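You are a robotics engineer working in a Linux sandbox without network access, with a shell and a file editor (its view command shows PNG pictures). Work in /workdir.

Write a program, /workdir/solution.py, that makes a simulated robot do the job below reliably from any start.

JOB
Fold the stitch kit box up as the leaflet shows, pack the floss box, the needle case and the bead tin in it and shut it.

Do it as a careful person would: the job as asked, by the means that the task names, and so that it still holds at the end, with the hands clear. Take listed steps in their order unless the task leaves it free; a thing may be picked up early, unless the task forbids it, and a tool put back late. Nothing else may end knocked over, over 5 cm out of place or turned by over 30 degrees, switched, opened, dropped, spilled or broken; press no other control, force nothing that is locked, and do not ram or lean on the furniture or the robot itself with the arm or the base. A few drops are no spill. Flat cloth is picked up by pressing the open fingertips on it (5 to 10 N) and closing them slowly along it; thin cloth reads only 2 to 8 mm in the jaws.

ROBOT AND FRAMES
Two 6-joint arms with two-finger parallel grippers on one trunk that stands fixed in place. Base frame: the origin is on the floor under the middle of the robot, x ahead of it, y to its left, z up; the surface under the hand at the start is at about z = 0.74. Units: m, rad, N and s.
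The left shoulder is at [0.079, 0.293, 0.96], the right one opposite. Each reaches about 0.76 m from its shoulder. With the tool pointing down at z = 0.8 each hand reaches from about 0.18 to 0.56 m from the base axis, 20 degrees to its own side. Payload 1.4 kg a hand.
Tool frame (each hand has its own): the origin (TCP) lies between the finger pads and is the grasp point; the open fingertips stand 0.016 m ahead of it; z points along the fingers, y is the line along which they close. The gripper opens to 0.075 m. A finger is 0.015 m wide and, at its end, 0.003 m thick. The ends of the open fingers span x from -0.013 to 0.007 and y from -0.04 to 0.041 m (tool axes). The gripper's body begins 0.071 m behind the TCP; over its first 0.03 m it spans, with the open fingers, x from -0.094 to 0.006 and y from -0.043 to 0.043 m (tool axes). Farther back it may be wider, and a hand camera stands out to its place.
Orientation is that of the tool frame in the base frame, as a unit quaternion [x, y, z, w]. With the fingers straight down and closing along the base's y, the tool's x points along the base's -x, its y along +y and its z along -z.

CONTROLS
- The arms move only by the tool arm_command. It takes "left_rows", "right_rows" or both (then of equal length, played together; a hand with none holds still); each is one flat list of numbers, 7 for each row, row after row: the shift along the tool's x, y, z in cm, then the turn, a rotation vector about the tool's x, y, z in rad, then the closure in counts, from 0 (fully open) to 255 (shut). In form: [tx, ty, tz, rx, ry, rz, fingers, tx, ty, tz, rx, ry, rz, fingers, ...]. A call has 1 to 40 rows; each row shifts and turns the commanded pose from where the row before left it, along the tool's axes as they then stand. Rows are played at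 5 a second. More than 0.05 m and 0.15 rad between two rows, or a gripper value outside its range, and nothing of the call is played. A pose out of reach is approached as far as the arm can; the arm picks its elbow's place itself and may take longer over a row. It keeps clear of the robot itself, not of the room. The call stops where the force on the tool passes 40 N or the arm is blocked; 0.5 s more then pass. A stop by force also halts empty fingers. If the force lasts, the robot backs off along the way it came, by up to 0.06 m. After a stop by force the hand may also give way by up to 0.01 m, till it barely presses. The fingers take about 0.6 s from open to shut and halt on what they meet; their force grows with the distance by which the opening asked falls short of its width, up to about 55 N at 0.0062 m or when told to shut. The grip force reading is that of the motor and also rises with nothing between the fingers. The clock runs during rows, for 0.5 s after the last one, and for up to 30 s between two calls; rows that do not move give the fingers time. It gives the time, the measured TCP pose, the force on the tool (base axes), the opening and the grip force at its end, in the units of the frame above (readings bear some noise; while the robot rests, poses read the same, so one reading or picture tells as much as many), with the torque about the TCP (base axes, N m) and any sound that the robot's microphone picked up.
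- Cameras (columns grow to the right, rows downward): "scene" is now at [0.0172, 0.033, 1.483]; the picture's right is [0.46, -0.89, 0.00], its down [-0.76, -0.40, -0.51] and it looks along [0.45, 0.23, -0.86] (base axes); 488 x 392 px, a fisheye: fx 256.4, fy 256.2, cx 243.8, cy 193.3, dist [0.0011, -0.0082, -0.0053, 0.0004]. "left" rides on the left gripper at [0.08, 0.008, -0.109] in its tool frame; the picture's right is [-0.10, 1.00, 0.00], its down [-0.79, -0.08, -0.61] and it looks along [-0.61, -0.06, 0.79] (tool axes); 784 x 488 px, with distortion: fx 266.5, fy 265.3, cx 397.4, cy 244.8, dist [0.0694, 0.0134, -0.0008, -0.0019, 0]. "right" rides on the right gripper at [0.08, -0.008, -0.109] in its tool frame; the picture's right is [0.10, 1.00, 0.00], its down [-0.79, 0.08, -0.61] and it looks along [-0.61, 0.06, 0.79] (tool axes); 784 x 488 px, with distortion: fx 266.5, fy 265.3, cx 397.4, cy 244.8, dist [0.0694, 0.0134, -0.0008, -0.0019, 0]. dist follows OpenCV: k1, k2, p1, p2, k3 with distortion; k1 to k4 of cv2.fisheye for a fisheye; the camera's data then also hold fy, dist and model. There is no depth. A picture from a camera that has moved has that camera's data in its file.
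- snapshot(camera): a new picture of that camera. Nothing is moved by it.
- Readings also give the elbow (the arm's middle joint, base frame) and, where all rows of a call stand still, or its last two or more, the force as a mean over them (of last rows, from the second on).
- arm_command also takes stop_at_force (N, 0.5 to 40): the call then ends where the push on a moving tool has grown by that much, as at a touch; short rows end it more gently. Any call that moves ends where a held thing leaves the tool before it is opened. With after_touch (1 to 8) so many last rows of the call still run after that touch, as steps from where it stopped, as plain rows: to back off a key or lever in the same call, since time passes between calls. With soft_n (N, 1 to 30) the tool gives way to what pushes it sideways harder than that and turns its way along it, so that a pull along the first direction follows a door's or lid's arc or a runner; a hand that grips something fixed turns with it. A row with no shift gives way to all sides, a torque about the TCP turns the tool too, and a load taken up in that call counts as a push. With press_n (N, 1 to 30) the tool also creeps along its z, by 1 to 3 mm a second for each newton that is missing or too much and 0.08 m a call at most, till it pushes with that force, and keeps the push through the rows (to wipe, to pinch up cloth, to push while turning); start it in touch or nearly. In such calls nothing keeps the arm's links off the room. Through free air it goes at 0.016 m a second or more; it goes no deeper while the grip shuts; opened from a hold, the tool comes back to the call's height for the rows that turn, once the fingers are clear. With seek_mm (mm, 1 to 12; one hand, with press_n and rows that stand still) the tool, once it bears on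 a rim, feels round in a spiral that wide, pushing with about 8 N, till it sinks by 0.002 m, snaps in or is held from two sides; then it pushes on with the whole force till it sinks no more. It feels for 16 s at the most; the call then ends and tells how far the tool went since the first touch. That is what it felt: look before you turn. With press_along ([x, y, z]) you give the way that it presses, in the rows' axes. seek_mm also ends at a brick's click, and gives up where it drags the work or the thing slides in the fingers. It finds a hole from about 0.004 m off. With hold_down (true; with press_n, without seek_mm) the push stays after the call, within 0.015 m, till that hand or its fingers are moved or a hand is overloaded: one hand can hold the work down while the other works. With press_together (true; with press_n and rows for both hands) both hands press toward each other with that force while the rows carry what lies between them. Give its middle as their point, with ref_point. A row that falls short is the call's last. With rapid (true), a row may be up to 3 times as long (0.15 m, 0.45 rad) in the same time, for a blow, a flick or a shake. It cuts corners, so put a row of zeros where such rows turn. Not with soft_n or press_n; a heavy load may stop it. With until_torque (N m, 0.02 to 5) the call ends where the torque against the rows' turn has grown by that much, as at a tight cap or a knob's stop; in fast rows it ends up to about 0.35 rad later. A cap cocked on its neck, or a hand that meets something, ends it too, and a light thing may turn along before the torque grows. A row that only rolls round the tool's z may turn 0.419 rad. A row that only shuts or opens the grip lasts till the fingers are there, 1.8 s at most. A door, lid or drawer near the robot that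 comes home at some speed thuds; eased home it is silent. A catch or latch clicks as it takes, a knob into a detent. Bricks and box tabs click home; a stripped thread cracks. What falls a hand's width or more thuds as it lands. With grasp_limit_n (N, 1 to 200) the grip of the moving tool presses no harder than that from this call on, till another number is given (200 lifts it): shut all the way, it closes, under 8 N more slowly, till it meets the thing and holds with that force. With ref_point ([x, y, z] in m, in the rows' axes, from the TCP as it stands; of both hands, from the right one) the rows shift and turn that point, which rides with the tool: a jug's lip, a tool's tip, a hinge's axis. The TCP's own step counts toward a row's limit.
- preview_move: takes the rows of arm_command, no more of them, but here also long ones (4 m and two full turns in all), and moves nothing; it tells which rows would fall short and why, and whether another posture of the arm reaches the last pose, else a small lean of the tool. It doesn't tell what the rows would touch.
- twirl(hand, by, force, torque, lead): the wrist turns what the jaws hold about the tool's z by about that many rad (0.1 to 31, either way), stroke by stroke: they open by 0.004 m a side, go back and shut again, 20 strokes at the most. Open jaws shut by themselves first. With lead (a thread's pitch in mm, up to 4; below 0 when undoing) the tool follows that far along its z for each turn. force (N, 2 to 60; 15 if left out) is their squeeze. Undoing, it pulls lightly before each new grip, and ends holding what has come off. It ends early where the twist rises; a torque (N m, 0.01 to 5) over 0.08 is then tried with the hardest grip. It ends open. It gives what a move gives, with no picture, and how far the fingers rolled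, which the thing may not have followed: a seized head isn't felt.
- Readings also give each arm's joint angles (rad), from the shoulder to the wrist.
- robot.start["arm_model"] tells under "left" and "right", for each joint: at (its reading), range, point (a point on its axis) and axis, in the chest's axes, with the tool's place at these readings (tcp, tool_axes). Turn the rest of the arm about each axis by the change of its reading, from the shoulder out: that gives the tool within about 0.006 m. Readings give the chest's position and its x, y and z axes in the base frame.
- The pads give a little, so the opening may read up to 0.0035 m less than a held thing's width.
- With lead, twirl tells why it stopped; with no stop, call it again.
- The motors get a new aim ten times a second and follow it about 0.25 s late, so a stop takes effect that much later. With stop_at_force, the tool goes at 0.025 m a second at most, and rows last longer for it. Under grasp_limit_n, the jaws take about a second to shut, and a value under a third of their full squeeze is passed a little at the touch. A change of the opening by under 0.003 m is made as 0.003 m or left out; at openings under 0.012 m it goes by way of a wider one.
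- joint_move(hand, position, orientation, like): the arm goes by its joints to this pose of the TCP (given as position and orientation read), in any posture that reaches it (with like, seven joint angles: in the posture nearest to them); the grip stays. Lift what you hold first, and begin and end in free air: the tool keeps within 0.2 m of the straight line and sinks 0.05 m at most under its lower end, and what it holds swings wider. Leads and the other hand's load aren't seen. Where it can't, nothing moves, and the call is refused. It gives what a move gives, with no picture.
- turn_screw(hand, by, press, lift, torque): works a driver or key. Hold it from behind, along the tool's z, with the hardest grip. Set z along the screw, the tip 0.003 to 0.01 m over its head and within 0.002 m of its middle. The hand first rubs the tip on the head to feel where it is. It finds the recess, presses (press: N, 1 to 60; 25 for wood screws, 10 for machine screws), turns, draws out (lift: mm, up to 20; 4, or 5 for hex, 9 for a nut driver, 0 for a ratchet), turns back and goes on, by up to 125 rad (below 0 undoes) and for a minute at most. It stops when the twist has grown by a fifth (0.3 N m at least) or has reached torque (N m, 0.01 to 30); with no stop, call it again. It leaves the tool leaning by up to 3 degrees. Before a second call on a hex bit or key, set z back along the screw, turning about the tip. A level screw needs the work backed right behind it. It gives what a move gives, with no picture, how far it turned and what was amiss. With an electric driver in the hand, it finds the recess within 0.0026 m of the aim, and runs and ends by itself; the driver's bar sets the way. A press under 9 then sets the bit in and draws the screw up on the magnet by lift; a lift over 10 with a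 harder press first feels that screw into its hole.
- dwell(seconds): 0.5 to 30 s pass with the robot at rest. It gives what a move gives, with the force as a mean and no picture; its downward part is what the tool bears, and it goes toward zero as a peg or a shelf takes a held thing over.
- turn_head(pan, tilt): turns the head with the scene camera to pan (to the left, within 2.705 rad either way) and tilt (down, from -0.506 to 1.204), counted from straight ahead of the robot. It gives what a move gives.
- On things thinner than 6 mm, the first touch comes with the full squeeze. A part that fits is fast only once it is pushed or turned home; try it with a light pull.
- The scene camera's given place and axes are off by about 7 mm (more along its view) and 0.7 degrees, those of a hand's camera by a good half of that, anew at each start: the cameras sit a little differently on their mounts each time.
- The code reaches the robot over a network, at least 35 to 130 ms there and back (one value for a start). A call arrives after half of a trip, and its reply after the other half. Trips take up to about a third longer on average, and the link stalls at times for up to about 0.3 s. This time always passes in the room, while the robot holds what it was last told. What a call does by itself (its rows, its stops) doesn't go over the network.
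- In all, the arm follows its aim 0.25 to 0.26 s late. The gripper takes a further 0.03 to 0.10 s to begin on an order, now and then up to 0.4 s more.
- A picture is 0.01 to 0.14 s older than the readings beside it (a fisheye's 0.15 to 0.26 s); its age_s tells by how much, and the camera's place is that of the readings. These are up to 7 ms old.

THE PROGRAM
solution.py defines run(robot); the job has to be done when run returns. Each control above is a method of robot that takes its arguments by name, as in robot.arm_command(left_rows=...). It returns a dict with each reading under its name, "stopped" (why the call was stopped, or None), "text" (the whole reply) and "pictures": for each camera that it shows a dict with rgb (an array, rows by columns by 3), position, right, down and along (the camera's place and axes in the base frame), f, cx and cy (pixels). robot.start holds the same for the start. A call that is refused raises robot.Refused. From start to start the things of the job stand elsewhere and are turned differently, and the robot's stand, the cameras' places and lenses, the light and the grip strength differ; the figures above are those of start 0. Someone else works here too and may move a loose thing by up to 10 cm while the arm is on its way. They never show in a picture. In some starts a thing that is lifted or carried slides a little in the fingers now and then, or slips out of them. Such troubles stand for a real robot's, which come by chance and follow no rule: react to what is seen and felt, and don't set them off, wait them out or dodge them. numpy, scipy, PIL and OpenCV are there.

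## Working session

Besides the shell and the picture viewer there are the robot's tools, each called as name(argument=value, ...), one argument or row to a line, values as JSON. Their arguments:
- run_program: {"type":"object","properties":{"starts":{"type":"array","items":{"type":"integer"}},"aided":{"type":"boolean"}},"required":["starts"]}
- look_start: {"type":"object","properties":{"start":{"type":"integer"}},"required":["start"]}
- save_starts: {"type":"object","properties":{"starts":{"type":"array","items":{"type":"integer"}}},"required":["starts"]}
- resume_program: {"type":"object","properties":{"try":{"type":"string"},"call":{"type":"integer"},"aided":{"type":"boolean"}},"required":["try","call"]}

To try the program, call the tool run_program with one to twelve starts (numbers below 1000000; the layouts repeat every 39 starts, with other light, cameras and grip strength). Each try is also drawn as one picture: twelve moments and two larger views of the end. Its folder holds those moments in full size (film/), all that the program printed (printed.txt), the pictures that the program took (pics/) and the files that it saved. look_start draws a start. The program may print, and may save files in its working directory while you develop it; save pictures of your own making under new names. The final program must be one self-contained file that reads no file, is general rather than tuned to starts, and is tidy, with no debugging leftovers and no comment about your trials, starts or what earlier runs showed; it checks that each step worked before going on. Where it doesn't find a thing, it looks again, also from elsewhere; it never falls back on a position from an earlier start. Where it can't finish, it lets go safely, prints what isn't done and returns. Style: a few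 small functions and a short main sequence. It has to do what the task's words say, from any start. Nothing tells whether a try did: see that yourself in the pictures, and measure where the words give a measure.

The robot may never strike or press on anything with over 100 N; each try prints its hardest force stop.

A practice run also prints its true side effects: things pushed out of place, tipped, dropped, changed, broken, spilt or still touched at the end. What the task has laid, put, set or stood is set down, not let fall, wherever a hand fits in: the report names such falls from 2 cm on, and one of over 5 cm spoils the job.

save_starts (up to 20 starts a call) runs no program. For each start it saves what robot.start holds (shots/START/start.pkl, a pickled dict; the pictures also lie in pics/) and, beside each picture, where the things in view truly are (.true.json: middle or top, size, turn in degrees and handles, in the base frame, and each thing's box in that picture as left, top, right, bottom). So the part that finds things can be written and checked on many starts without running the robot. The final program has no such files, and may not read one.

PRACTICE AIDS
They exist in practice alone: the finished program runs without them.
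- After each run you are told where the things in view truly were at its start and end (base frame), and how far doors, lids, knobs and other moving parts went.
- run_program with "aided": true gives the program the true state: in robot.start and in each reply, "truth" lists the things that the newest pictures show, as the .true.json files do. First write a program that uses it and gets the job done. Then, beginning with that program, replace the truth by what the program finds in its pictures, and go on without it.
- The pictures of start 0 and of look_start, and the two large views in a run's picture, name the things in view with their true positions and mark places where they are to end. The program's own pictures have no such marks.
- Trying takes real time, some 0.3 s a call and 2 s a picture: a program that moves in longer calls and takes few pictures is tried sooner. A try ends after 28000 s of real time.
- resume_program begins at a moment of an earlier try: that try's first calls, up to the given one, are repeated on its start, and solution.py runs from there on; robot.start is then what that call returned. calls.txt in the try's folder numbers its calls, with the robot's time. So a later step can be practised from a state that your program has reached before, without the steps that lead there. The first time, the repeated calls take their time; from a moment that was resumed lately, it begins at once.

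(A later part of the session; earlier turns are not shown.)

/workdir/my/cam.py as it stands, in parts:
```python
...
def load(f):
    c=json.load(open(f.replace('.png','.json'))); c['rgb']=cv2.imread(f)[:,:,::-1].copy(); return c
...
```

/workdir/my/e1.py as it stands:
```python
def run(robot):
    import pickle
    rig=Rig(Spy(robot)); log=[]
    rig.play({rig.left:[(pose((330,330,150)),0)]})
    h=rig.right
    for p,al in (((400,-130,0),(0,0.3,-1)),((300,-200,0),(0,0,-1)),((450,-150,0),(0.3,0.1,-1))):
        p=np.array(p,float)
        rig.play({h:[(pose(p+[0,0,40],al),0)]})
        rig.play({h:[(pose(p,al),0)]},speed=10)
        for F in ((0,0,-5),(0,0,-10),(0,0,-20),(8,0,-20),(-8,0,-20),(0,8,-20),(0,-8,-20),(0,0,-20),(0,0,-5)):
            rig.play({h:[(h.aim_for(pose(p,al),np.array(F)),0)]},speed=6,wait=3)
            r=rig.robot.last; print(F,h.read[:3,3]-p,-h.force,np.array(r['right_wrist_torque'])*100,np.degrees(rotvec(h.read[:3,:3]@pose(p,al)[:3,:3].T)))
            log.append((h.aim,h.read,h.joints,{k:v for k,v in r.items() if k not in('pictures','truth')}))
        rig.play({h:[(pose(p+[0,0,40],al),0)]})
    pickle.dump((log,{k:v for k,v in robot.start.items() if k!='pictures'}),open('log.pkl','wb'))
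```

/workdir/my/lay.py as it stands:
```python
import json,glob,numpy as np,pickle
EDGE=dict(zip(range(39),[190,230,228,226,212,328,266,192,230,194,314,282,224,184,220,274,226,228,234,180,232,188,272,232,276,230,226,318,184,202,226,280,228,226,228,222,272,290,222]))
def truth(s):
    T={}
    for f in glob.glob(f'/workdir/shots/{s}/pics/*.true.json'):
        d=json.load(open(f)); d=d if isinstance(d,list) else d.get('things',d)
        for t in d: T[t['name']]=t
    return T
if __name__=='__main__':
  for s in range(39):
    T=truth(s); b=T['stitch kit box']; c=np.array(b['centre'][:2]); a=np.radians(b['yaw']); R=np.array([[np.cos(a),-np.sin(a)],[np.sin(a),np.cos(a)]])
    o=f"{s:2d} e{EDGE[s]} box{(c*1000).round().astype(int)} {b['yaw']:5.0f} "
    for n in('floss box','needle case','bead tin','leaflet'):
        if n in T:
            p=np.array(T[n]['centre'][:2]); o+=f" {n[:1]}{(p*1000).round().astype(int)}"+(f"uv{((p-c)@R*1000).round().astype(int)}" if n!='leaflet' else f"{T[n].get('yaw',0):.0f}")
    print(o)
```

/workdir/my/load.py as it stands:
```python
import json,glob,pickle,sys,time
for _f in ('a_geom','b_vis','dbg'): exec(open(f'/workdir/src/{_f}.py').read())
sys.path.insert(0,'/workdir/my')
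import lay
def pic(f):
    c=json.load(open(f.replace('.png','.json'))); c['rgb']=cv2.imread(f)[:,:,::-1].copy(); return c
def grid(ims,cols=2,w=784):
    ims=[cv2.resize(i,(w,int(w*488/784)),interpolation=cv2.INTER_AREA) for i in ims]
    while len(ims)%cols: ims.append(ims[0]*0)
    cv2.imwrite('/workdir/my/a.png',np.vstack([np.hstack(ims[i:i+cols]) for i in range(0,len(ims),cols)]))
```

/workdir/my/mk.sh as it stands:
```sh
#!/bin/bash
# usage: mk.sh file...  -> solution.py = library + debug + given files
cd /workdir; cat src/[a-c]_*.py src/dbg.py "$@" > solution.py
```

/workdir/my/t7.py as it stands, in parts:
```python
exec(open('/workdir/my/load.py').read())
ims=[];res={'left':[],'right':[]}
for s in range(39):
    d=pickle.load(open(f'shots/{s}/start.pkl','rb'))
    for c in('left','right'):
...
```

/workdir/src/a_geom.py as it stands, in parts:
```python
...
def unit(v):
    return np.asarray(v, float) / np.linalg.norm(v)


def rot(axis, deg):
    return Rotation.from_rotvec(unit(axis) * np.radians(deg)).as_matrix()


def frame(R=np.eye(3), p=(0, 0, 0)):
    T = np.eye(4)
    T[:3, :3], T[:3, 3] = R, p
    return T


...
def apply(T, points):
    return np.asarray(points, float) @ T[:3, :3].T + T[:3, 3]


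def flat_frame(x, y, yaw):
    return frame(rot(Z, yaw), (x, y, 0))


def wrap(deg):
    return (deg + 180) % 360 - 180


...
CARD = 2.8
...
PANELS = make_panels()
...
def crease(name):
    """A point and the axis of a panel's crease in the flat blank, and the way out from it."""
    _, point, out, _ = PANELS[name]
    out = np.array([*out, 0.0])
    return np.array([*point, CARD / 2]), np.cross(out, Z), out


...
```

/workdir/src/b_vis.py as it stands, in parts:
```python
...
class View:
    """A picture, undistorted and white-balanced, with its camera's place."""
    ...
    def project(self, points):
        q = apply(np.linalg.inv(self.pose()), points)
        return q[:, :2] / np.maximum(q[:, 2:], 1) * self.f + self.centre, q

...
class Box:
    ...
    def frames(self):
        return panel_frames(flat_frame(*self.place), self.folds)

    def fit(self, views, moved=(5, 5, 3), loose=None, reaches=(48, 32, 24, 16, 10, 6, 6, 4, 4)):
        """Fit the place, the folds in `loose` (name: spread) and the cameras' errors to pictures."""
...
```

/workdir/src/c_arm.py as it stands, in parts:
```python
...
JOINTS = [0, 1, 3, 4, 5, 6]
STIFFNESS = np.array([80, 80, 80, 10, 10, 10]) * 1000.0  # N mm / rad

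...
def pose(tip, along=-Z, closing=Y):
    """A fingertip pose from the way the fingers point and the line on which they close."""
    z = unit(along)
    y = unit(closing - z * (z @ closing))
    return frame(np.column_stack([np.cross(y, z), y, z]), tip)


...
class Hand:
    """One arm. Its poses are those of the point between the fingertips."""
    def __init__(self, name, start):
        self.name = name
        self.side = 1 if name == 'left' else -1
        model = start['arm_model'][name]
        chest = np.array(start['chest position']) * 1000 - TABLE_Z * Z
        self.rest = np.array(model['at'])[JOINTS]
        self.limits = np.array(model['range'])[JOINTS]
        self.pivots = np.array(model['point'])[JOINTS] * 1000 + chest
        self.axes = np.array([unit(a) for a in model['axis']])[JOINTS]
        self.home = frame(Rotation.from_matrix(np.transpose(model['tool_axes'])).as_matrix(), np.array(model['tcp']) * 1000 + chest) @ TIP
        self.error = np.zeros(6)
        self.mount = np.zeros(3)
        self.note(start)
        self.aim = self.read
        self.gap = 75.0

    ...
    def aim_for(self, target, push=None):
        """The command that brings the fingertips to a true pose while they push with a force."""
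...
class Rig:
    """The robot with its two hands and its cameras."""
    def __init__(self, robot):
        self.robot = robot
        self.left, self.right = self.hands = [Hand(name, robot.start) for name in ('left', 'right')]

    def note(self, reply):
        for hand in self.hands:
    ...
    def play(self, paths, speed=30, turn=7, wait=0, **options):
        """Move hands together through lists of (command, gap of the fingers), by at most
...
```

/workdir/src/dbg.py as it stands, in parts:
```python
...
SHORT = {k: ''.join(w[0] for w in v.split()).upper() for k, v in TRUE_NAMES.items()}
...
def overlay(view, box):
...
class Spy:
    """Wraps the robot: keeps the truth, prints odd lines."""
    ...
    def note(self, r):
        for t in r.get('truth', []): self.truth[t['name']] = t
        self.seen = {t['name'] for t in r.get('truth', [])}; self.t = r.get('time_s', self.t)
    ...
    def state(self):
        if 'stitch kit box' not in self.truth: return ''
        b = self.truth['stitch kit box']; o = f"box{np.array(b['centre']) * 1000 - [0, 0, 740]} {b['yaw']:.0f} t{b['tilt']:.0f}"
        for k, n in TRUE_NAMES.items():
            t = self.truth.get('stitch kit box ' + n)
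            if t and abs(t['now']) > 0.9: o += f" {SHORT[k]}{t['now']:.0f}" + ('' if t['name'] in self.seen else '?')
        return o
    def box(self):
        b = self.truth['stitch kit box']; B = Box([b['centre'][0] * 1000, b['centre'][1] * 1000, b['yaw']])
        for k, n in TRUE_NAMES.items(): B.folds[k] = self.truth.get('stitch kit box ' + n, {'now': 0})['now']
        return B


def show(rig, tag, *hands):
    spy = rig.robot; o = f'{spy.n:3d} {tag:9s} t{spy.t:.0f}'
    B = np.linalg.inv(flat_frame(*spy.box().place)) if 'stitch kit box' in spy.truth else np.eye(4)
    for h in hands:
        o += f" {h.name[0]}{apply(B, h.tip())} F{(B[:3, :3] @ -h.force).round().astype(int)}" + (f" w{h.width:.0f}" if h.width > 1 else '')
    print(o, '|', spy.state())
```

run_program(
  starts=[2],
  aided=true,
)

```text
start 2: the program ran to its end; ended at 106 s after 37 calls; force stops 0; side effects: none; picture: runs/024_start2/film.png
truly, at the start (base frame, m): stitch kit box middle [0.344, 0.082, 0.741], turned 1.0 degrees; floss box middle [0.55, -0.066, 0.75], turned 106.0 degrees; stitch kit box inside top [0.344, 0.084, 0.743], turned 1.0 degrees; needle case middle [0.501, -0.22, 0.748], turned -105.0 degrees; bead tin middle [0.312, -0.303, 0.749], turned 79.0 degrees; stitch kit box inner wall middle [0.346, -0.068, 0.741], turned to 0.0 degrees (shut 90.0, open 0.0); stitch kit box wall top middle [0.346, -0.041, 0.741], turned to -0.0 degrees (shut 90.0, open 0.0); stitch kit box left side middle [0.233, 0.081, 0.741], turned to -0.0 degrees (shut 90.0, open 0.0); stitch kit box front wall middle [0.345, -0.014, 0.741], turned to -0.0 degrees (shut 90.0, open 0.0); stitch kit box left back ear middle [0.232, 0.176, 0.741], turned to 0.0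 degrees (shut 90.0, open 0.0); stitch kit box left front ear middle [0.235, -0.017, 0.741], turned to -0.0 degrees (shut 90.0, open 0.0); stitch kit box back wall middle [0.343, 0.178, 0.741], turned to -0.0 degrees (shut 90.0, open 0.0); stitch kit box right front ear middle [0.456, -0.014, 0.741], turned to -0.0 degrees (shut 90.0, open 0.0); stitch kit box left lid wing middle [0.241, 0.27, 0.741], turned to 0.0 degrees (shut 90.0, open 0.0); stitch kit box right side middle [0.455, 0.084, 0.741], turned to 0.0 degrees (shut 90.0, open 0.0); stitch kit box lid middle [0.341, 0.268, 0.741], turned to -0.0 degrees (shut 90.0, open 0.0)
truly, at the end (base frame, m): stitch kit box middle [0.344, 0.082, 0.741], turned 1.0 degrees; floss box middle [0.55, -0.066, 0.75], turned 106.0 degrees; stitch kit box inside top [0.344, 0.084, 0.743], turned 1.0 degrees; needle case middle [0.501, -0.22, 0.748], turned -105.0 degrees; bead tin middle [0.312, -0.303, 0.749], turned 79.0 degrees; stitch kit box inner wall middle [0.346, -0.068, 0.741], turned to 0.0 degrees (shut 90.0, open 0.0); stitch kit box right front ear middle [0.456, -0.014, 0.741], turned to -0.0 degrees (shut 90.0, open 0.0); stitch kit box wall top middle [0.346, -0.041, 0.741], turned to -0.0 degrees (shut 90.0, open 0.0); stitch kit box lid flap middle [0.34, 0.354, 0.741], turned to 0.0 degrees (shut 90.0, open 0.0); stitch kit box lid middle [0.341, 0.268, 0.741], turned to -0.0 degrees (shut 90.0, open 0.0); stitch kit box front wall middle [0.345, -0.014, 0.741], turned to -0.0 degrees (shut 90.0, open 0.0); stitch kit box left lid wing middle [0.241, 0.27, 0.741], turned to 0.0 degrees (shut 90.0, open 0.0); stitch kit box right lid wing middle [0.441, 0.273, 0.741], turned to 0.0 degrees (shut 90.0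, open 0.0); stitch kit box back wall middle [0.343, 0.178, 0.741], turned to -0.0 degrees (shut 90.0, open 0.0); stitch kit box left back ear middle [0.232, 0.176, 0.741], turned to 0.0 degrees (shut 90.0, open 0.0); stitch kit box right side middle [0.455, 0.084, 0.741], turned to 0.0 degrees (shut 90.0, open 0.0)
truly, parts that move: stitch kit box inner wall turns from 90 (shut) to 0 (open) degrees: 0 at the start, 0 to 0 on the way, 0 at the end; stitch kit box wall top turns from 90 (shut) to 0 (open) degrees: -0 at the start, -0 to -0 on the way, -0 at the end; stitch kit box left side turns from 90 (shut) to 0 (open) degrees: -0 at the start, -0 to -0 on the way, -0 at the end; stitch kit box front wall turns from 90 (shut) to 0 (open) degrees: -0 at the start, -0 to -0 on the way, -0 at the end; stitch kit box left back ear turns from 90 (shut) to 0 (open) degrees: 0 at the start, 0 to 0 on the way, 0 at the end; stitch kit box left front ear turns from 90 (shut) to 0 (open) degrees: -0 at the start, -0 to -0 on the way, -0 at the end; stitch kit box back wall turns from 90 (shut) to 0 (open) degrees: -0 at the start, -0 to -0 on the way, -0 at the end; stitch kit box right front ear turns from 90 (shut) to 0 (open) degrees: -0 at the start, -0 to -0 on the way, -0 at the end
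solution.py:11: RuntimeWarning: invalid value encountered in divide
  return np.asarray(v, float) / np.linalg.norm(v)
(0, 0, -5) [-1.  -0.1 -1.7] [-0.2 -1.1 -5. ] [-7.  3. -2.] [-0.4 -0.   0.1]
(0, 0, -10) [-1.  -0.9 -3. ] [ 0.5 -0.8 -8.3] [-2.  3.  1.] [-0.5  0.1  0.1]
(0, 0, -20) [-2.  -1.  -4.5] [ -0.4  -1.2 -17.8] [ 4. 10. -2.] [-0.7  0.2  0.3]
(8, 0, -20) [ 1.  -3.  -4.3] [  8.5   0.5 -17.9] [ 7. 13.  1.] [-0.9 -0.3 -0. ]
(-8, 0, -20) [-9.2  0.9 -5.8] [ -8.8  -2.2 -16.2] [3. 1. 1.] [-0.4  1.7  0.6]
(0, 8, -20) [-2.4  3.9 -3.7] [ -1.2   6.5 -17.4] [-6.  3. -1.] [0.4 0.4 0.3]
(0, -8, -20) [-3.4 -4.3 -5.2] [  0.2  -7.4 -16.7] [26. 11.  5.] [-1.   0.8  0.3]
(0, 0, -20) [-1.9 -1.4 -4.9] [ -1.   -1.2 -17.5] [ 5.  7. -3.] [-0.5  0.2  0.4]
(0, 0, -5) [-1.4 -0.2 -1.5] [ 1.9  0.1 -5.2] [4. 2. 2.] [-0.   0.2  0.3]
(0, 0, -5) [ 0.2  0.8 -0.8] [-0.   0.8 -4.5] [ 4. -5.  1.] [ 0.2  0.  -0.2]
(0, 0, -10) [ 0.5  0.5 -1.3] [-0.   0.7 -8.2] [ 1.  5. -5.] [ 0.1 -0.1 -0.2]
(0, 0, -20) [ 0.4  0.  -2.4] [ -0.3   0.4 -15.7] [-3. 12.  0.] [ 0.1 -0.1 -0.3]
(8, 0, -20) [ 3.8 -2.4 -2.2] [  9.5   1.5 -17.1] [ 2. 16. -2.] [-0.6 -0.5 -0.5]
(-8, 0, -20) [-6.8  1.6 -3.2] [ -6.5   0.3 -15.1] [  1. -10.   3.] [0.3 1.5 0. ]
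(0, 8, -20) [ 1.3  3.6 -2. ] [ -1.6   5.8 -16.2] [-16.   7.  -6.] [ 0.8 -0.1 -0.3]
(0, -8, -20) [-0.8 -3.2 -2.7] [ -1.6  -5.9 -16.6] [15. 12.  5.] [-0.6  0.5 -0.1]
(0, 0, -20) [ 0.6  0.2 -2.3] [ -1.6  -0.4 -17. ] [ 3. 10.  2.] [-0.1 -0.2  0. ]
(0, 0, -5) [ 0.6 -0.2 -0.9] [ 0.7 -0.1 -3.6] [-1.  0.  3.] [ 0.1 -0.1 -0.1]
(0, 0, -5) [-0.5  0.8  4.4] [ 0.9  0.4 -8.3] [-3. 14.  2.] [-0.   0.  -0.1]
(0, 0, -10) [-1.3  1.1  3.5] [  0.2   1.2 -10.5] [-1. 16. -1.] [ 0.1  0.2 -0.1]
(0, 0, -20) [-3.7  0.4  0.6] [ -2.   -0.8 -19.8] [-6. 23.  4.] [ 0.1  0.9 -0. ]
(8, 0, -20) [ 0.8 -1.8  2.5] [  4.6   0.7 -19.8] [ 9. 39.  6.] [-0.2  0.1 -0.6]
(-8, 0, -20) [-10.    3.7  -1.8] [ -8.   -0.6 -20.7] [3. 4. 0.] [0.8 2.4 0.2]
(0, 8, -20) [-2.7  6.1  1.8] [ -0.3   7.8 -20.2] [-5. 20.  0.] [1.4 0.6 0.5]
(0, -8, -20) [-6.8 -4.3 -1.3] [ -0.2  -7.6 -19.4] [19. 20.  0.] [-0.4  1.6 -0.2]
(0, 0, -20) [-3.5  1.3  0.9] [ -0.7   0.4 -21.4] [ 4. 23.  5.] [0.2 1.  0.1]
(0, 0, -5) [-0.8  1.7  4.4] [-0.4  0.7 -7.7] [ 5. 14. -2.] [ 0.4  0.2 -0. ]
```

```bash
cd /workdir; cat runs/024*/printed.txt
```

```text
solution.py:11: RuntimeWarning: invalid value encountered in divide
  return np.asarray(v, float) / np.linalg.norm(v)
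(0, 0, -5) [-1.  -0.1 -1.7] [-0.2 -1.1 -5. ] [-7.  3. -2.] [-0.4 -0.   0.1]
(0, 0, -10) [-1.  -0.9 -3. ] [ 0.5 -0.8 -8.3] [-2.  3.  1.] [-0.5  0.1  0.1]
(0, 0, -20) [-2.  -1.  -4.5] [ -0.4  -1.2 -17.8] [ 4. 10. -2.] [-0.7  0.2  0.3]
(8, 0, -20) [ 1.  -3.  -4.3] [  8.5   0.5 -17.9] [ 7. 13.  1.] [-0.9 -0.3 -0. ]
(-8, 0, -20) [-9.2  0.9 -5.8] [ -8.8  -2.2 -16.2] [3. 1. 1.] [-0.4  1.7  0.6]
(0, 8, -20) [-2.4  3.9 -3.7] [ -1.2   6.5 -17.4] [-6.  3. -1.] [0.4 0.4 0.3]
(0, -8, -20) [-3.4 -4.3 -5.2] [  0.2  -7.4 -16.7] [26. 11.  5.] [-1.   0.8  0.3]
(0, 0, -20) [-1.9 -1.4 -4.9] [ -1.   -1.2 -17.5] [ 5.  7. -3.] [-0.5  0.2  0.4]
(0, 0, -5) [-1.4 -0.2 -1.5] [ 1.9  0.1 -5.2] [4. 2. 2.] [-0.   0.2  0.3]
(0, 0, -5) [ 0.2  0.8 -0.8] [-0.   0.8 -4.5] [ 4. -5.  1.] [ 0.2  0.  -0.2]
(0, 0, -10) [ 0.5  0.5 -1.3] [-0.   0.7 -8.2] [ 1.  5. -5.] [ 0.1 -0.1 -0.2]
(0, 0, -20) [ 0.4  0.  -2.4] [ -0.3   0.4 -15.7] [-3. 12.  0.] [ 0.1 -0.1 -0.3]
(8, 0, -20) [ 3.8 -2.4 -2.2] [  9.5   1.5 -17.1] [ 2. 16. -2.] [-0.6 -0.5 -0.5]
(-8, 0, -20) [-6.8  1.6 -3.2] [ -6.5   0.3 -15.1] [  1. -10.   3.] [0.3 1.5 0. ]
(0, 8, -20) [ 1.3  3.6 -2. ] [ -1.6   5.8 -16.2] [-16.   7.  -6.] [ 0.8 -0.1 -0.3]
(0, -8, -20) [-0.8 -3.2 -2.7] [ -1.6  -5.9 -16.6] [15. 12.  5.] [-0.6  0.5 -0.1]
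(0, 0, -20) [ 0.6  0.2 -2.3] [ -1.6  -0.4 -17. ] [ 3. 10.  2.] [-0.1 -0.2  0. ]
(0, 0, -5) [ 0.6 -0.2 -0.9] [ 0.7 -0.1 -3.6] [-1.  0.  3.] [ 0.1 -0.1 -0.1]
(0, 0, -5) [-0.5  0.8  4.4] [ 0.9  0.4 -8.3] [-3. 14.  2.] [-0.   0.  -0.1]
(0, 0, -10) [-1.3  1.1  3.5] [  0.2   1.2 -10.5] [-1. 16. -1.] [ 0.1  0.2 -0.1]
(0, 0, -20) [-3.7  0.4  0.6] [ -2.   -0.8 -19.8] [-6. 23.  4.] [ 0.1  0.9 -0. ]
(8, 0, -20) [ 0.8 -1.8  2.5] [  4.6   0.7 -19.8] [ 9. 39.  6.] [-0.2  0.1 -0.6]
(-8, 0, -20) [-10.    3.7  -1.8] [ -8.   -0.6 -20.7] [3. 4. 0.] [0.8 2.4 0.2]
(0, 8, -20) [-2.7  6.1  1.8] [ -0.3   7.8 -20.2] [-5. 20.  0.] [1.4 0.6 0.5]
(0, -8, -20) [-6.8 -4.3 -1.3] [ -0.2  -7.6 -19.4] [19. 20.  0.] [-0.4  1.6 -0.2]
(0, 0, -20) [-3.5  1.3  0.9] [ -0.7   0.4 -21.4] [ 4. 23.  5.] [0.2 1.  0.1]
(0, 0, -5) [-0.8  1.7  4.4] [-0.4  0.7 -7.7] [ 5. 14. -2.] [ 0.4  0.2 -0. ]
```

```bash
cd /workdir; python3 - <<'E'
import sys; sys.path.insert(0,'my'); import lay
T=lay.truth(0); print([k for k in T if 'stitch' not in k]); 
names=set()
for s in range(39): names|={k for k in lay.truth(s) if 'stitch' not in k}
print(names)
E
cat my/t4.py | head -30; cat > my/t8.py <<'E'
exec(open('/workdir/my/load.py').read())
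ims=[]
for s in (0,1,4,5,8,13,19,21,27,28,34,38):
    d=pickle.load(open(f'shots/{s}/start.pkl','rb')); v=View(d['pictures']['scene'])
    y,x=np.meshgrid(np.arange(750,-650,-3.),np.arange(1000,50,-3.))
    px=v.project(np.stack([x,y,0*x],-1).reshape(-1,3))[0].reshape(*x.shape,2).astype(np.float32)
    im=np.clip(cv2.remap(v.rgb,px[...,0],px[...,1],1)[:,:,::-1]*210,0,255).astype(np.uint8).copy()
    for g in range(200,1000,100): cv2.line(im,(0,(1000-g)//3),(15,(1000-g)//3),(0,0,255)); cv2.putText(im,str(g),(16,(1000-g)//3+4),0,.35,(0,0,255))
    cv2.line(im,(250,0),(250,400),(0,0,255)); cv2.line(im,(0,(1000-lay.EDGE[s]-450)//3),(500,(1000-lay.EDGE[s]-450)//3),(0,255,0)); cv2.putText(im,str(s),(400,20),0,.7,(0,255,255),2)
    ims.append(im)
cv2.imwrite('my/a.png',np.vstack([np.hstack(ims[i:i+3]) for i in range(0,12,3)]))
E
python3 my/t8.py
```

```text
['floss box', 'needle case', 'bead tin']
{'floss box', 'needle case', 'bead tin'}
import sys;sys.path.insert(0,'my')
from cam import *
from scipy.ndimage import gaussian_filter1d
for i in range(39):
    c=load(f'shots/{i}/pics/000_scene.png')
    im=rectify(c,campose(c),boxT(0,0,0,0.74),s=0.5,ur=(150,450),vr=(-300,300)).astype(float).mean(2)
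    g=np.median(gaussian_filter1d(im,1.5,axis=0,order=1),axis=1); k=np.argmax(g)
    T={}
    for cc in ['scene','left','right']:
        for t in json.load(open(f'shots/{i}/pics/000_{cc}.true.json'))['things']: T[t['name']]=t
    print(i,'edge',150+2*k,round(g[k],1),T['stitch kit box']['centre'][:2],T['stitch kit box']['yaw'],round(T['stitch kit box']['centre'][0]*1000-150-2*k))
```

View /workdir/my/a.png

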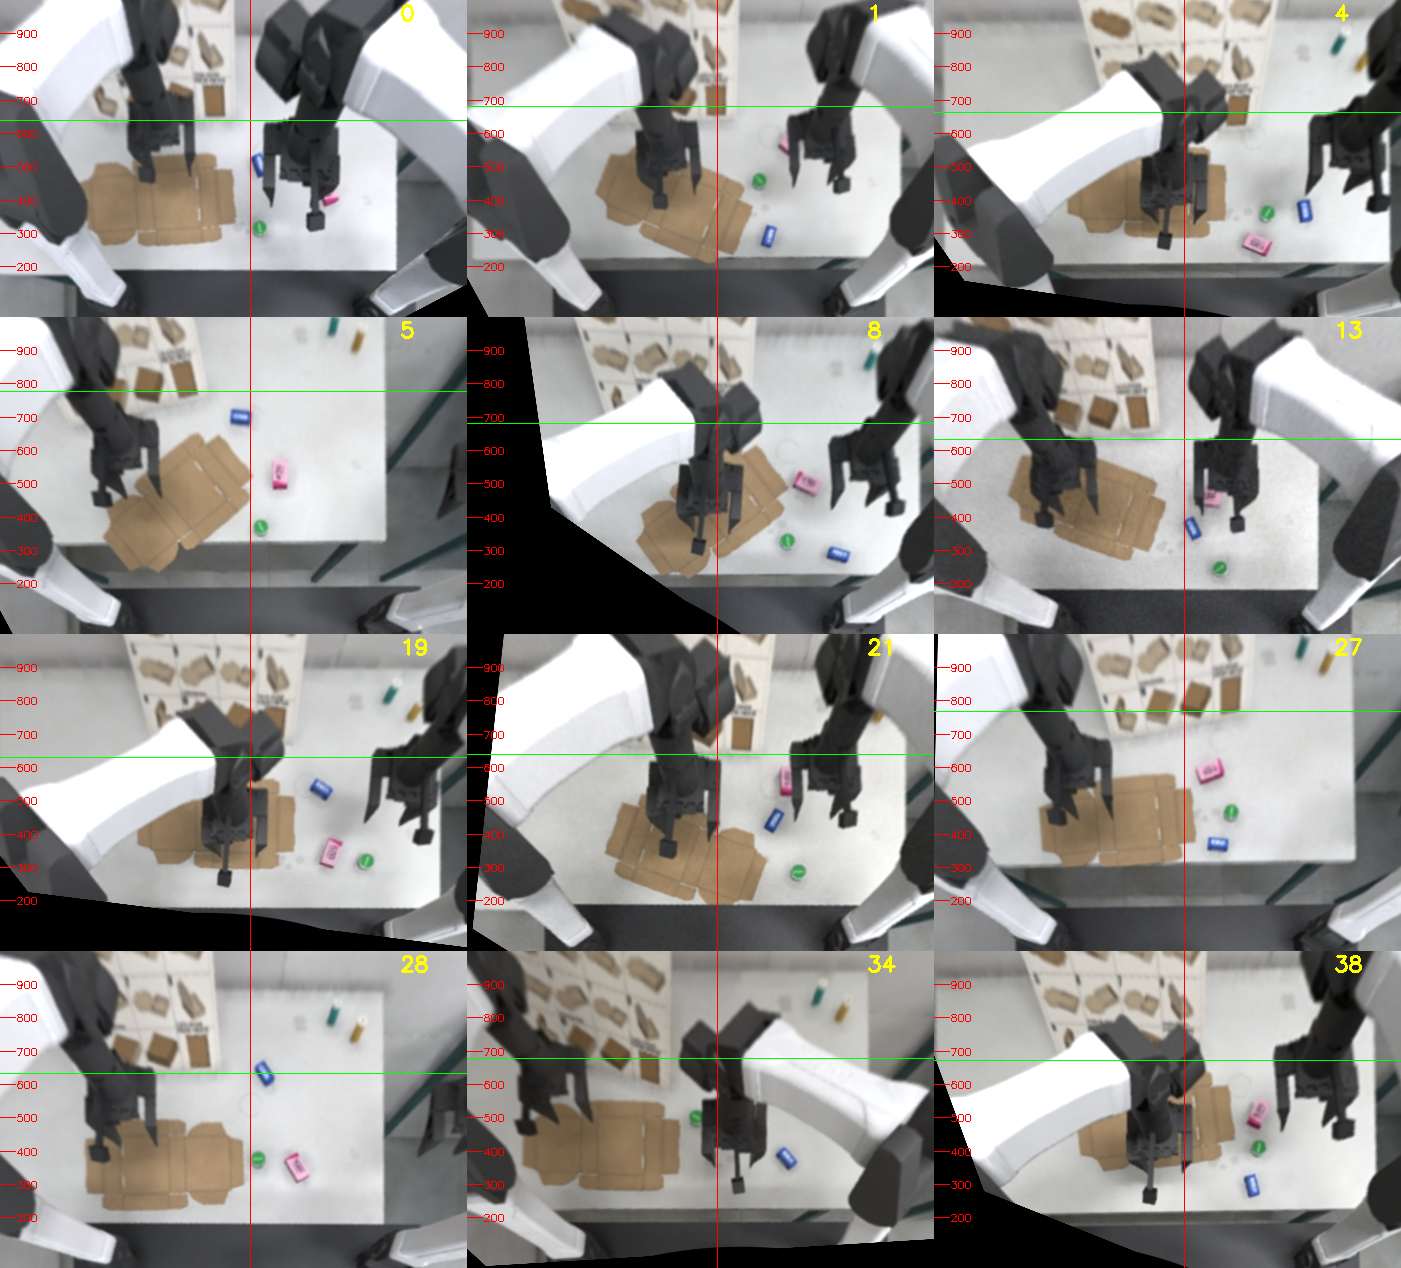

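View /workdir/runs/024_start2/film.png

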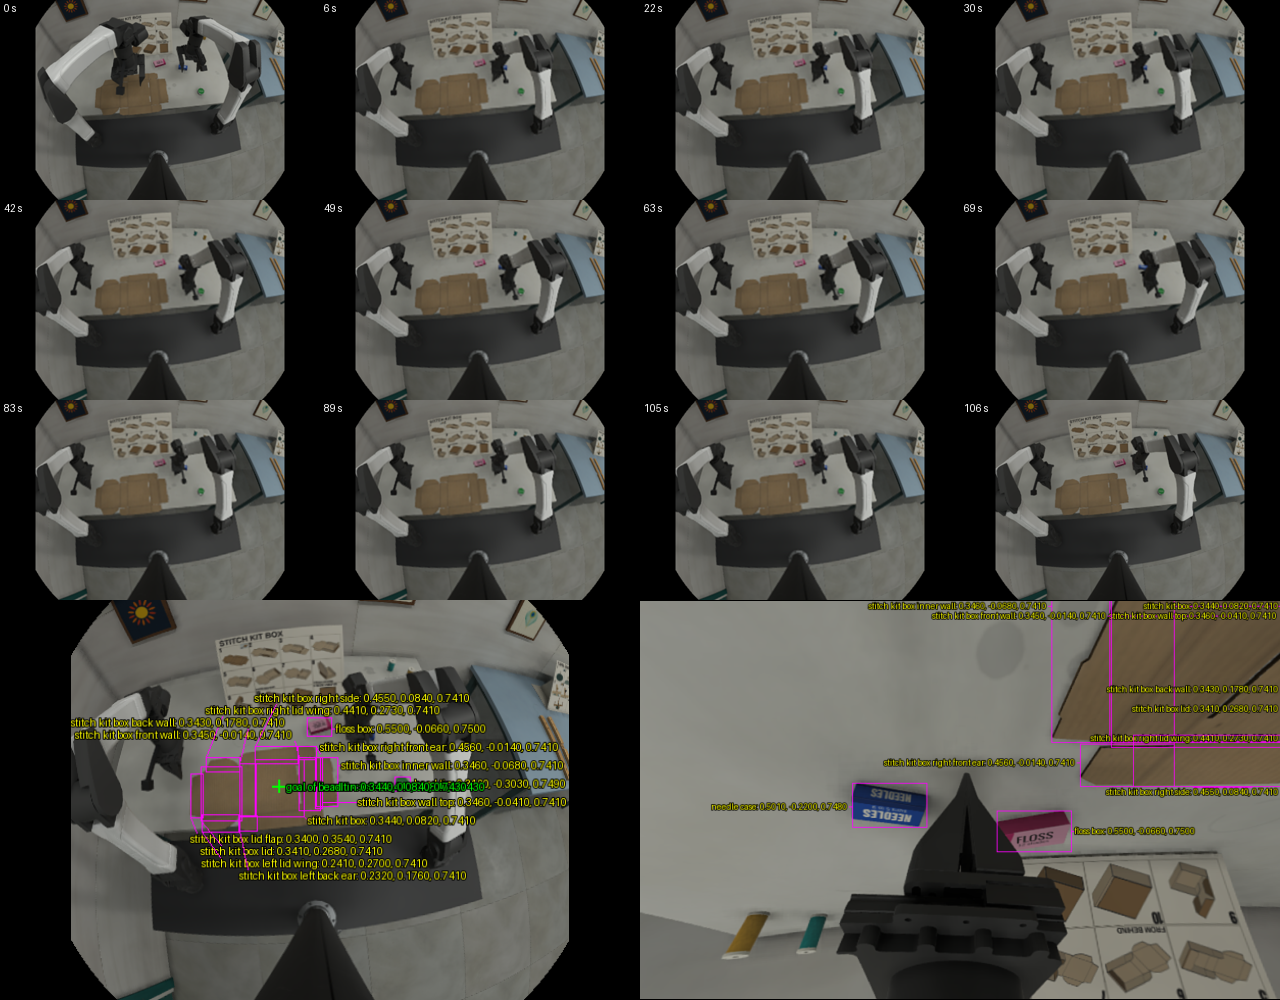

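```bash
cd /workdir; python3 - <<'E'
s=open('src/c_arm.py').read()
s=s.replace("self.axes = np.array([unit(a) for a in model['axis']])[JOINTS]","self.axes = np.array([unit(model['axis'][j]) for j in JOINTS])")
s=s.replace("STIFFNESS = np.array([80, 80, 80, 10, 10, 10]) * 1000.0  # N mm / rad","STIFFNESS = np.array([72, 72, 72, 9, 9, 9]) * 1000.0  # of the joints, in N mm / rad")
s=s.replace("""        self.left, self.right = self.hands = [Hand(name, robot.start) for name in ('left', 'right')]
""","""        self.left, self.right = self.hands = [Hand(name, robot.start) for name in ('left', 'right')]
        self.head_error = None
""")
s+='''
    def view(self, hand=None):
        """A new picture from a hand's camera, or from the head's."""
        name = hand.name if hand else 'scene'
        view = View(self.robot.snapshot(camera=name)['pictures'][name], hand and hand.read[:3, 3])
        if hand:
            view.read[:3, 3] += hand.read[:3, :3] @ hand.mount
            view.prior = view.error = hand.error * 0.7
        elif self.head_error is not None:
            view.prior = view.error = self.head_error
            view.spread = view.spread / 20
        return view

    def find_mount(self, hand):
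        """Learn how a camera sits on its hand from where it sees the open fingertips."""
        view = self.view(hand)
        view.error = np.zeros(6)
        corners = np.array([(7, -39.3, -1), (7, 39.3, -1)])
        finger = (view.light < 0.36) & (np.ptp(view.rgb, axis=2) < 0.06)
        rays = []
        for x, y in view.project(apply(hand.read, corners))[0].astype(int):
            labels = cv2.connectedComponents(finger[y - 30:y + 30, x - 30:x + 30].astype(np.uint8))[1]
            if not labels[-1].any():
                return False
            rows, columns = np.nonzero(labels == np.bincount(labels[-1][labels[-1] > 0]).argmax())
            pixel = np.array([columns[rows < rows.min() + 3].mean() + x - 30, rows.min() + y - 30.5])
            rays.append(hand.read[:3, :3].T @ view.read[:3, :3] @ [*(pixel - view.centre) / view.f, 1])
        depths, miss = np.linalg.lstsq(np.column_stack([-rays[0], rays[1]]), corners[1] - corners[0], rcond=None)[:2]
        shift = corners.mean(0) - depths @ rays / 2 - apply(np.linalg.inv(hand.read), view.read[:3, 3])
        if miss[0] > 9 or np.linalg.norm(shift) > 20:
            return False
        hand.mount = hand.mount + shift
        return True
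'''
open('src/c_arm.py','w').write(s)
E
cat > src/d_job.py <<'E'


# ---------------------------------------------------------------- working on the box
def leaning(toward, deg):
    """The way fingers point that lean by deg from straight down toward a level direction."""
    return np.sin(np.radians(deg)) * unit(toward) - np.cos(np.radians(deg)) * Z


def polar(out, deg):
    return np.cos(np.radians(deg)) * out + np.sin(np.radians(deg)) * Z


def raised(T, height):
    return frame(p=height * Z) @ T


class Job:
    def __init__(self, robot):
        self.rig = Rig(robot)
        self.left, self.right = self.rig.hands
        self.box = None

    def go(self, paths, **options):
        """Move hands through lists of (true pose, gap[, force pushed with])."""
        return self.rig.play({hand: [(hand.aim_for(step[0], *step[2:]), step[1]) for step in path] for hand, path in paths.items()}, **options)

    def look(self, *cameras, moved=(8, 8, 4), loose=None):
        views = [self.rig.view(hand) for hand in cameras]
        support = self.box.fit(views, moved, loose)
        for hand, view in zip(cameras, views):
            if hand:
                hand.error = view.error
            elif self.rig.head_error is None:
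                self.rig.head_error = view.error
        seen(self, cameras, views, support, loose)
        return support

    def at(self, u, v, z=0.0):
        return apply(flat_frame(*self.box.place), (u, v, z))

    def ready(self, hand):
        return pose((330, 260 * hand.side, 150), leaning(-Y * hand.side, 10))

    def touch_pose(self, hand, point):
        """Fingertips on a point, leaning away from the other hand, and outward as far as the reach asks."""
        away = (point - hand.pivots[0]) * (1, 1, 0)
        lean = np.clip((np.linalg.norm(away) - 400) / 4.5, 0, 50)
        return pose(point, leaning(away, lean) - 0.35 * hand.side * Y)

    def drag(self, goal, hands, centre=(0, 0), radius=65):
        """Slide the box to a place under the fingertips of one hand or of both."""
        start = self.box.place
        turn = wrap(goal[2] - start[2]) if len(hands) == 2 else 0
        first, last = (apply(flat_frame(*place), (*centre, CARD)) for place in (start, goal))
        shares = np.linspace(0, 1, 2 + int(abs(turn) / 15))
        tracks = {hand: [first + s * (last - first) + (len(hands) - 1) * radius * hand.side * rot(Z, (s - 0.5) * turn) @ Y for s in shares] for hand in hands}
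        self.go({h: [(raised(self.touch_pose(h, t[0]), 70), 0)] for h, t in tracks.items()})
        self.go({h: [(self.touch_pose(h, t[0]), 0), (self.touch_pose(h, t[0]), 0, -6 * Z)] for h, t in tracks.items()}, speed=14)
        show(self.rig, 'down', *hands)
        self.go({h: [(self.touch_pose(h, b), 0, -6 * Z + 2.5 * (b - a) / (np.linalg.norm(b - a) + 1)) for a, b in zip(t, t[1:])] for h, t in tracks.items()}, speed=12)
        show(self.rig, 'dragged', *hands)
        self.go({h: [(self.touch_pose(h, t[-1]), 0), (raised(self.touch_pose(h, t[-1]), 70), 0)] for h, t in tracks.items()})
        self.box.place = np.array([*goal[:2], start[2] + turn])

    def hinge(self, name, along=0.0):
        """A point of a panel's crease as it lies, and the level way out from it."""
        point, axis, out = crease(name)
        T = self.box.frames()[PANELS[name][0]]
        return apply(T, point + along * abs(axis)), T[:3, :3] @ out

    def lift_edge(self, hand, holder, held, name, length, along=0.0, push=9.0):
        hinge, out = self.hinge(name, along)
        closing = out * np.sign(out[1])
        gap = 20

        def finger(point):
            T = pose(point, leaning(-out, 10), closing)
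            return frame(p=-T[:3, 1] * np.sign(out[1]) * gap / 2) @ T

        outside = hinge + (length + 12) * out - CARD / 2 * Z
        self.go({hand: [(finger(outside + 25 * Z), gap)], holder: [(raised(held, 60), 0)]})
        self.go({holder: [(held, 0), (held, 0, -20 * Z)]}, speed=12)
        self.look(hand)
        hinge, out = self.hinge(name, along)
        outside = hinge + (length + 10) * out - CARD / 2 * Z
        self.go({hand: [(finger(outside + 10 * Z), gap), (finger(outside), gap, -3 * Z)]}, speed=10)
        show(self.rig, 'outside', hand, holder)
        self.go({hand: [(finger(outside - 10 * out), gap, -3 * Z - push * out)], holder: [(held, 0, -20 * Z + 0.6 * push * out)]}, speed=6)
        show(self.rig, 'in', hand, holder)
        for a in (5, 10, 20, 30, 40, 50):
            self.go({hand: [(finger(hinge + length * polar(out, a)), gap, min(4.5, 0.4 * a) * polar(out, a + 90) - push * polar(out, a))]}, speed=2)
            show(self.rig, f'a{a}', hand, holder)
        self.go({hand: [(finger(hinge + (length + 10) * polar(out, 35)), gap), (finger(outside + 10 * out + 35 * Z), gap)], holder: [(held, 0, -20 * Z)]}, speed=12)
        show(self.rig, 'back', hand, holder)

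    def fold_over(self, hand, name, length, angle, along=0.0, seconds=6):
        hinge, out = self.hinge(name, along)
        radius = length - 13

        def finger(point):
            return pose(point, leaning(-out, 42), out * np.sign(out[1]))

        self.go({hand: [(finger(hinge + (length + 20) * out + 22 * Z), 0)]})
        self.box.folds[name] = 20
        self.look(hand, loose={name: 15})
        hinge, out = self.hinge(name, along)
        self.go({hand: [(finger(hinge + (length + 12) * out + 2 * Z), 0), (finger(hinge + radius * out + 2 * Z), 0, -1 * Z - 2 * out)]}, speed=8)
        show(self.rig, 'under', hand)
        for a in (30, 60, 90, 110, angle - 10, angle):
            self.go({hand: [(finger(hinge + radius * polar(out, a) - 4 * polar(out, a + 90)), 0, 6 * polar(out, a + 90))]}, speed=7)
            show(self.rig, f'a{a}', hand)
        self.rig.note(self.rig.robot.dwell(seconds=seconds))
        show(self.rig, 'dwelt', hand)
        self.go({hand: [(finger(hinge + radius * polar(out, 100)), 0), (finger(hinge + 45 * out + 70 * Z), 0)]}, speed=15)
        show(self.rig, 'off', hand)
        self.box.folds[name] = 0.58 * angle
E
cat >> src/dbg.py <<'E'


def seen(job, cameras, views, support, loose):
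    spy = job.rig.robot; o = f'{spy.n:3d} look n{support} place{job.box.place}'
    for k in loose or {}: o += f' {SHORT[k]}{job.box.folds[k]:.0f}'
    for i, (h, v) in enumerate(zip(cameras, views)):
        o += f" {h.name[0] if h else 'h'}{v.error}"
        im = overlay(v, job.box)
        cv2.imwrite(f'fit{spy.n - len(views) + 1 + i:03d}.jpg', cv2.rotate(im, cv2.ROTATE_180) if h else im[170:620, 128:848])
    print(o, '|', spy.state())
E
sed -i 's/\[a-c\]_/[a-d]_/' my/mk.sh; cat > my/e2.py <<'E'

def run(robot):
    j=Job(Spy(robot)); spy=j.rig.robot; L,R=j.left,j.right
    j.box=spy.box()
    j.go({h:[(j.ready(h),75)] for h in (L,R)})
    spy.turn_head(pan=0.0,tilt=1.1)
    for h in (L,R): print(j.rig.find_mount(h),h.mount)
    j.look(None,L,R)
    j.drag((400,0,90),[L,R])
    j.look(None,L,R,moved=(20,20,15))
    for h,o,s in((R,L,-1),(L,R,1)):
        held=pose(j.at(-s*15,0,CARD),leaning(-Y*o.side,25))
        j.lift_edge(h,o,held,('side',s),47.9)
        j.fold_over(h,('side',s),47.9,133)
        j.go({o:[(held,0),(raised(held,70),0)]})
        j.go({h:[(pose((400,110*h.side,90),leaning(-Y*h.side,20)),0)] for h in (L,R)})
        j.look(None,L,R,loose={('side',s):15})
E
my/mk.sh my/e2.py
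```

```text
(no output)
```

run_program(
  starts=[4],
  aided=true,
)

```text
start 4: the program ran to its end; ended at 107 s after 70 calls; force stops 0; side effects: none; picture: runs/025_start4/film.png
truly, at the start (base frame, m): stitch kit box middle [0.436, 0.048, 0.741], turned -1.0 degrees; floss box middle [0.277, -0.214, 0.75], turned 67.0 degrees; stitch kit box inside top [0.436, 0.05, 0.743], turned -1.0 degrees; needle case middle [0.373, -0.355, 0.748], turned 9.0 degrees; bead tin middle [0.365, -0.244, 0.749], turned 149.0 degrees; stitch kit box left side middle [0.325, 0.05, 0.741], turned to 0.0 degrees (shut 90.0, open 0.0); stitch kit box left front ear middle [0.323, -0.047, 0.741], turned to -0.0 degrees (shut 90.0, open 0.0); stitch kit box left back ear middle [0.327, 0.145, 0.741], turned to 0.0 degrees (shut 90.0, open 0.0); stitch kit box front wall middle [0.434, -0.047, 0.741], turned to -0.0 degrees (shut 90.0, open 0.0); stitch kit box wall top middle [0.433, -0.075, 0.741], turned to -0.0 degrees (shut 90.0, open 0.0); stitch kit box inner wall middle [0.433, -0.102, 0.741], turned to 0.0 degrees (shut 90.0, open 0.0); stitch kit box back wall middle [0.437, 0.144, 0.741], turned to -0.0 degrees (shut 90.0, open 0.0); stitch kit box left lid wing middle [0.339, 0.239, 0.741], turned to 0.0 degrees (shut 90.0, open 0.0); stitch kit box right side middle [0.546, 0.046, 0.741], turned to 0.0 degrees (shut 90.0, open 0.0); stitch kit box lid middle [0.439, 0.235, 0.741], turned to -0.0 degrees (shut 90.0, open 0.0); stitch kit box right front ear middle [0.544, -0.051, 0.741], turned to -0.0 degrees (shut 90.0, open 0.0)
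truly, at the end (base frame, m): stitch kit box middle [0.42, 0.025, 0.741], turned 22.0 degrees; floss box middle [0.277, -0.214, 0.75], turned 67.0 degrees; stitch kit box inside top [0.42, 0.027, 0.743], turned 22.0 degrees; needle case middle [0.373, -0.355, 0.748], turned 9.0 degrees; bead tin middle [0.365, -0.244, 0.749], turned 149.0 degrees; stitch kit box back wall middle [0.384, 0.114, 0.742], turned to 0.0 degrees (shut 90.0, open 0.0); stitch kit box left front ear middle [0.355, -0.107, 0.742], turned to 0.0 degrees (shut 90.0, open 0.0); stitch kit box wall top middle [0.467, -0.089, 0.742], turned to -0.1 degrees (shut 90.0, open 0.0); stitch kit box front wall middle [0.456, -0.064, 0.742], turned to 0.0 degrees (shut 90.0, open 0.0); stitch kit box inner wall middle [0.477, -0.114, 0.742], turned to 0.1 degrees (shut 90.0, open 0.0); stitch kit box lid middle [0.35, 0.197, 0.742], turned to -0.0 degrees (shut 90.0, open 0.0); stitch kit box right back ear middle [0.487, 0.155, 0.742], turned to 0.3 degrees (shut 90.0, open 0.0); stitch kit box left side middle [0.318, -0.017, 0.742], turned to 0.3 degrees (shut 90.0, open 0.0); stitch kit box right lid wing middle [0.442, 0.238, 0.742], turned to 0.0 degrees (shut 90.0, open 0.0); stitch kit box left back ear middle [0.282, 0.071, 0.742], turned to 0.3 degrees (shut 90.0, open 0.0); stitch kit box right side middle [0.523, 0.067, 0.742], turned to 0.3 degrees (shut 90.0, open 0.0)
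truly, parts that move: stitch kit box left side turns from 90 (shut) to 0 (open) degrees: 0 at the start, 0 to 0.3 on the way, 0.3 at the end; stitch kit box left front ear turns from 90 (shut) to 0 (open) degrees: -0 at the start, -0 to -0 on the way, 0 at the end; stitch kit box left back ear turns from 90 (shut) to 0 (open) degrees: 0 at the start, 0 to 0.3 on the way, 0.3 at the end; stitch kit box front wall turns from 90 (shut) to 0 (open) degrees: -0 at the start, -0 to 0.3 on the way, 0 at the end; stitch kit box wall top turns from 90 (shut) to 0 (open) degrees: -0 at the start, -0.1 to -0 on the way, -0.1 at the end; stitch kit box inner wall turns from 90 (shut) to 0 (open) degrees: 0 at the start, 0 to 0.1 on the way, 0.1 at the end; stitch kit box back wall turns from 90 (shut) to 0 (open) degrees: -0 at the start, -0 to 0.1 on the way, 0 at the end; stitch kit box left lid wing turns from 90 (shut) to 0 (open) degrees: 0 at the start, 0 to 0.1 on the way, 0.1 at the end
[-48.4 -70.6  23.8] F[ 2  0 -2] | box[420.  25.   1.] 22 t0
 36 dwelt     t55 r[-48.3 -70.8  23.4] F[ 1  0 -1] | box[420.  25.   1.] 22 t0
 37 off       t57 r[ -69.9 -140.3   67.1] F[1 0 1] | box[420.  25.   1.] 22 t0
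 42 look n71 place[405.2   3.2  93. ] LS82 h[  5.9  -0.1 -14.4  -0.1  -0.1  -0.1] l[-1.1 -5.   4.1 -3.4  1.2 -1.7] r[-0.4 -0.7 -0.3 -1.9 -0.1  0.3] | box[420.  25.   1.] 22 t0
 45 look n22 place[405.2   2.6  93.8] l[-0.8 -2.8  3.4 -1.9  0.7 -1.9] | box[420.  25.   1.] 22 t0
 46 outside   t69 l[ 20.7 114.5   6.7] F[ 2 -2 -5] w20 r[-28.2 -31.8   2. ] F[ -1   0 -21] | box[420.  25.   1.] 22 t0
 47 in        t72 l[10.5 52.3 13. ] F[-1  1 -1] w20 r[-27.5 -29.7   2.8] F[  3   5 -24] | box[420.  25.   1.] 22 t0
 48 a5        t74 l[ 9.5 45.4 25.2] F[ 1 -1  1] w20 r[-27.6 -29.6   2.8] F[  3   5 -22] | box[420.  25.   1.] 22 t0
 49 a10       t76 l[ 9.6 39.7 34.4] F[-3  1  1] w20 r[-27.5 -29.5   2.8] F[  2   5 -22] | box[420.  25.   1.] 22 t0
 50 a20       t77 l[ 7.7 37.2 40.8] F[ 4 -3  0] w20 r[-27.5 -29.5   2.8] F[  3   5 -22] | box[420.  25.   1.] 22 t0
 51 a30       t78 l[ 5.2 36.6 43.2] F[-1  1  1] w20 r[-27.5 -29.4   2.8] F[  2   5 -23] | box[420.  25.   1.] 22 t0
 52 a40       t80 l[ 2.6 35.6 44.4] F[-1  1  1] w20 r[-27.5 -29.4   2.8] F[  2   5 -22] | box[420.  25.   1.] 22 t0
 53 a50       t80 l[ 2.6 34.8 47.6] F[0 1 1] w20 r[-27.5 -29.4   2.8] F[  3   5 -23] | box[420.  25.   1.] 22 t0
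 54 back      t83 l[ 22.6 121.8  35.6] F[-2  2  1] w20 r[-27.8 -31.2   2.2] F[ -1   0 -22] | box[420.  25.   1.] 22 t0
 56 look n23 place[405.4   3.1  94.2] RS20 l[-0.8 -2.5  3.4 -2.3 -0.2 -1.9] | box[420.  25.   1.] 22 t0
 57 under     t87 l[11.7 97.2  5.4] F[ 2 -2 -1] | box[420.  25.   1.] 22 t0
 58 a30       t89 l[10.7 78.4 38.2] F[0 0 1] | box[420.  25.   1.] 22 t0
 59 a60       t90 l[ 4.4 63.8 50.3] F[-1  0  2] | box[420.  25.   1.] 22 t0
 60 a90       t91 l[-3.6 53.4 49.8] F[0 0 2] | box[420.  25.   1.] 22 t0
 61 a110      t92 l[-4.4 45.  44.4] F[ 5 -4 -2] | box[420.  25.   1.] 22 t0
 62 a123      t93 l[-7.5 44.3 34.6] F[ 1 -2 -2] | box[420.  25.   1.] 22 t0
 63 a133      t94 l[-7.4 42.9 27.7] F[-1  0  0] | box[420.  25.   1.] 22 t0
 64 dwelt     t101 l[-7.5 43.  27.5] F[0 0 0] | box[420.  25.   1.] 22 t0
 65 off       t103 l[ 16.6 109.8  67.9] F[-4  2  4] | box[420.  25.   1.] 22 t0
 70 look n59 place[404.4   4.2  93.7] RS77 h[  5.9  -0.1 -14.4  -0.1  -0.1  -0.1] l[-0.9 -3.   3.8 -3.3  1.4 -1.1] r[ 0.4 -0.7  0.2 -1.5 -0.9 -0.3] | box[420.  25.   1.] 22 t0
```

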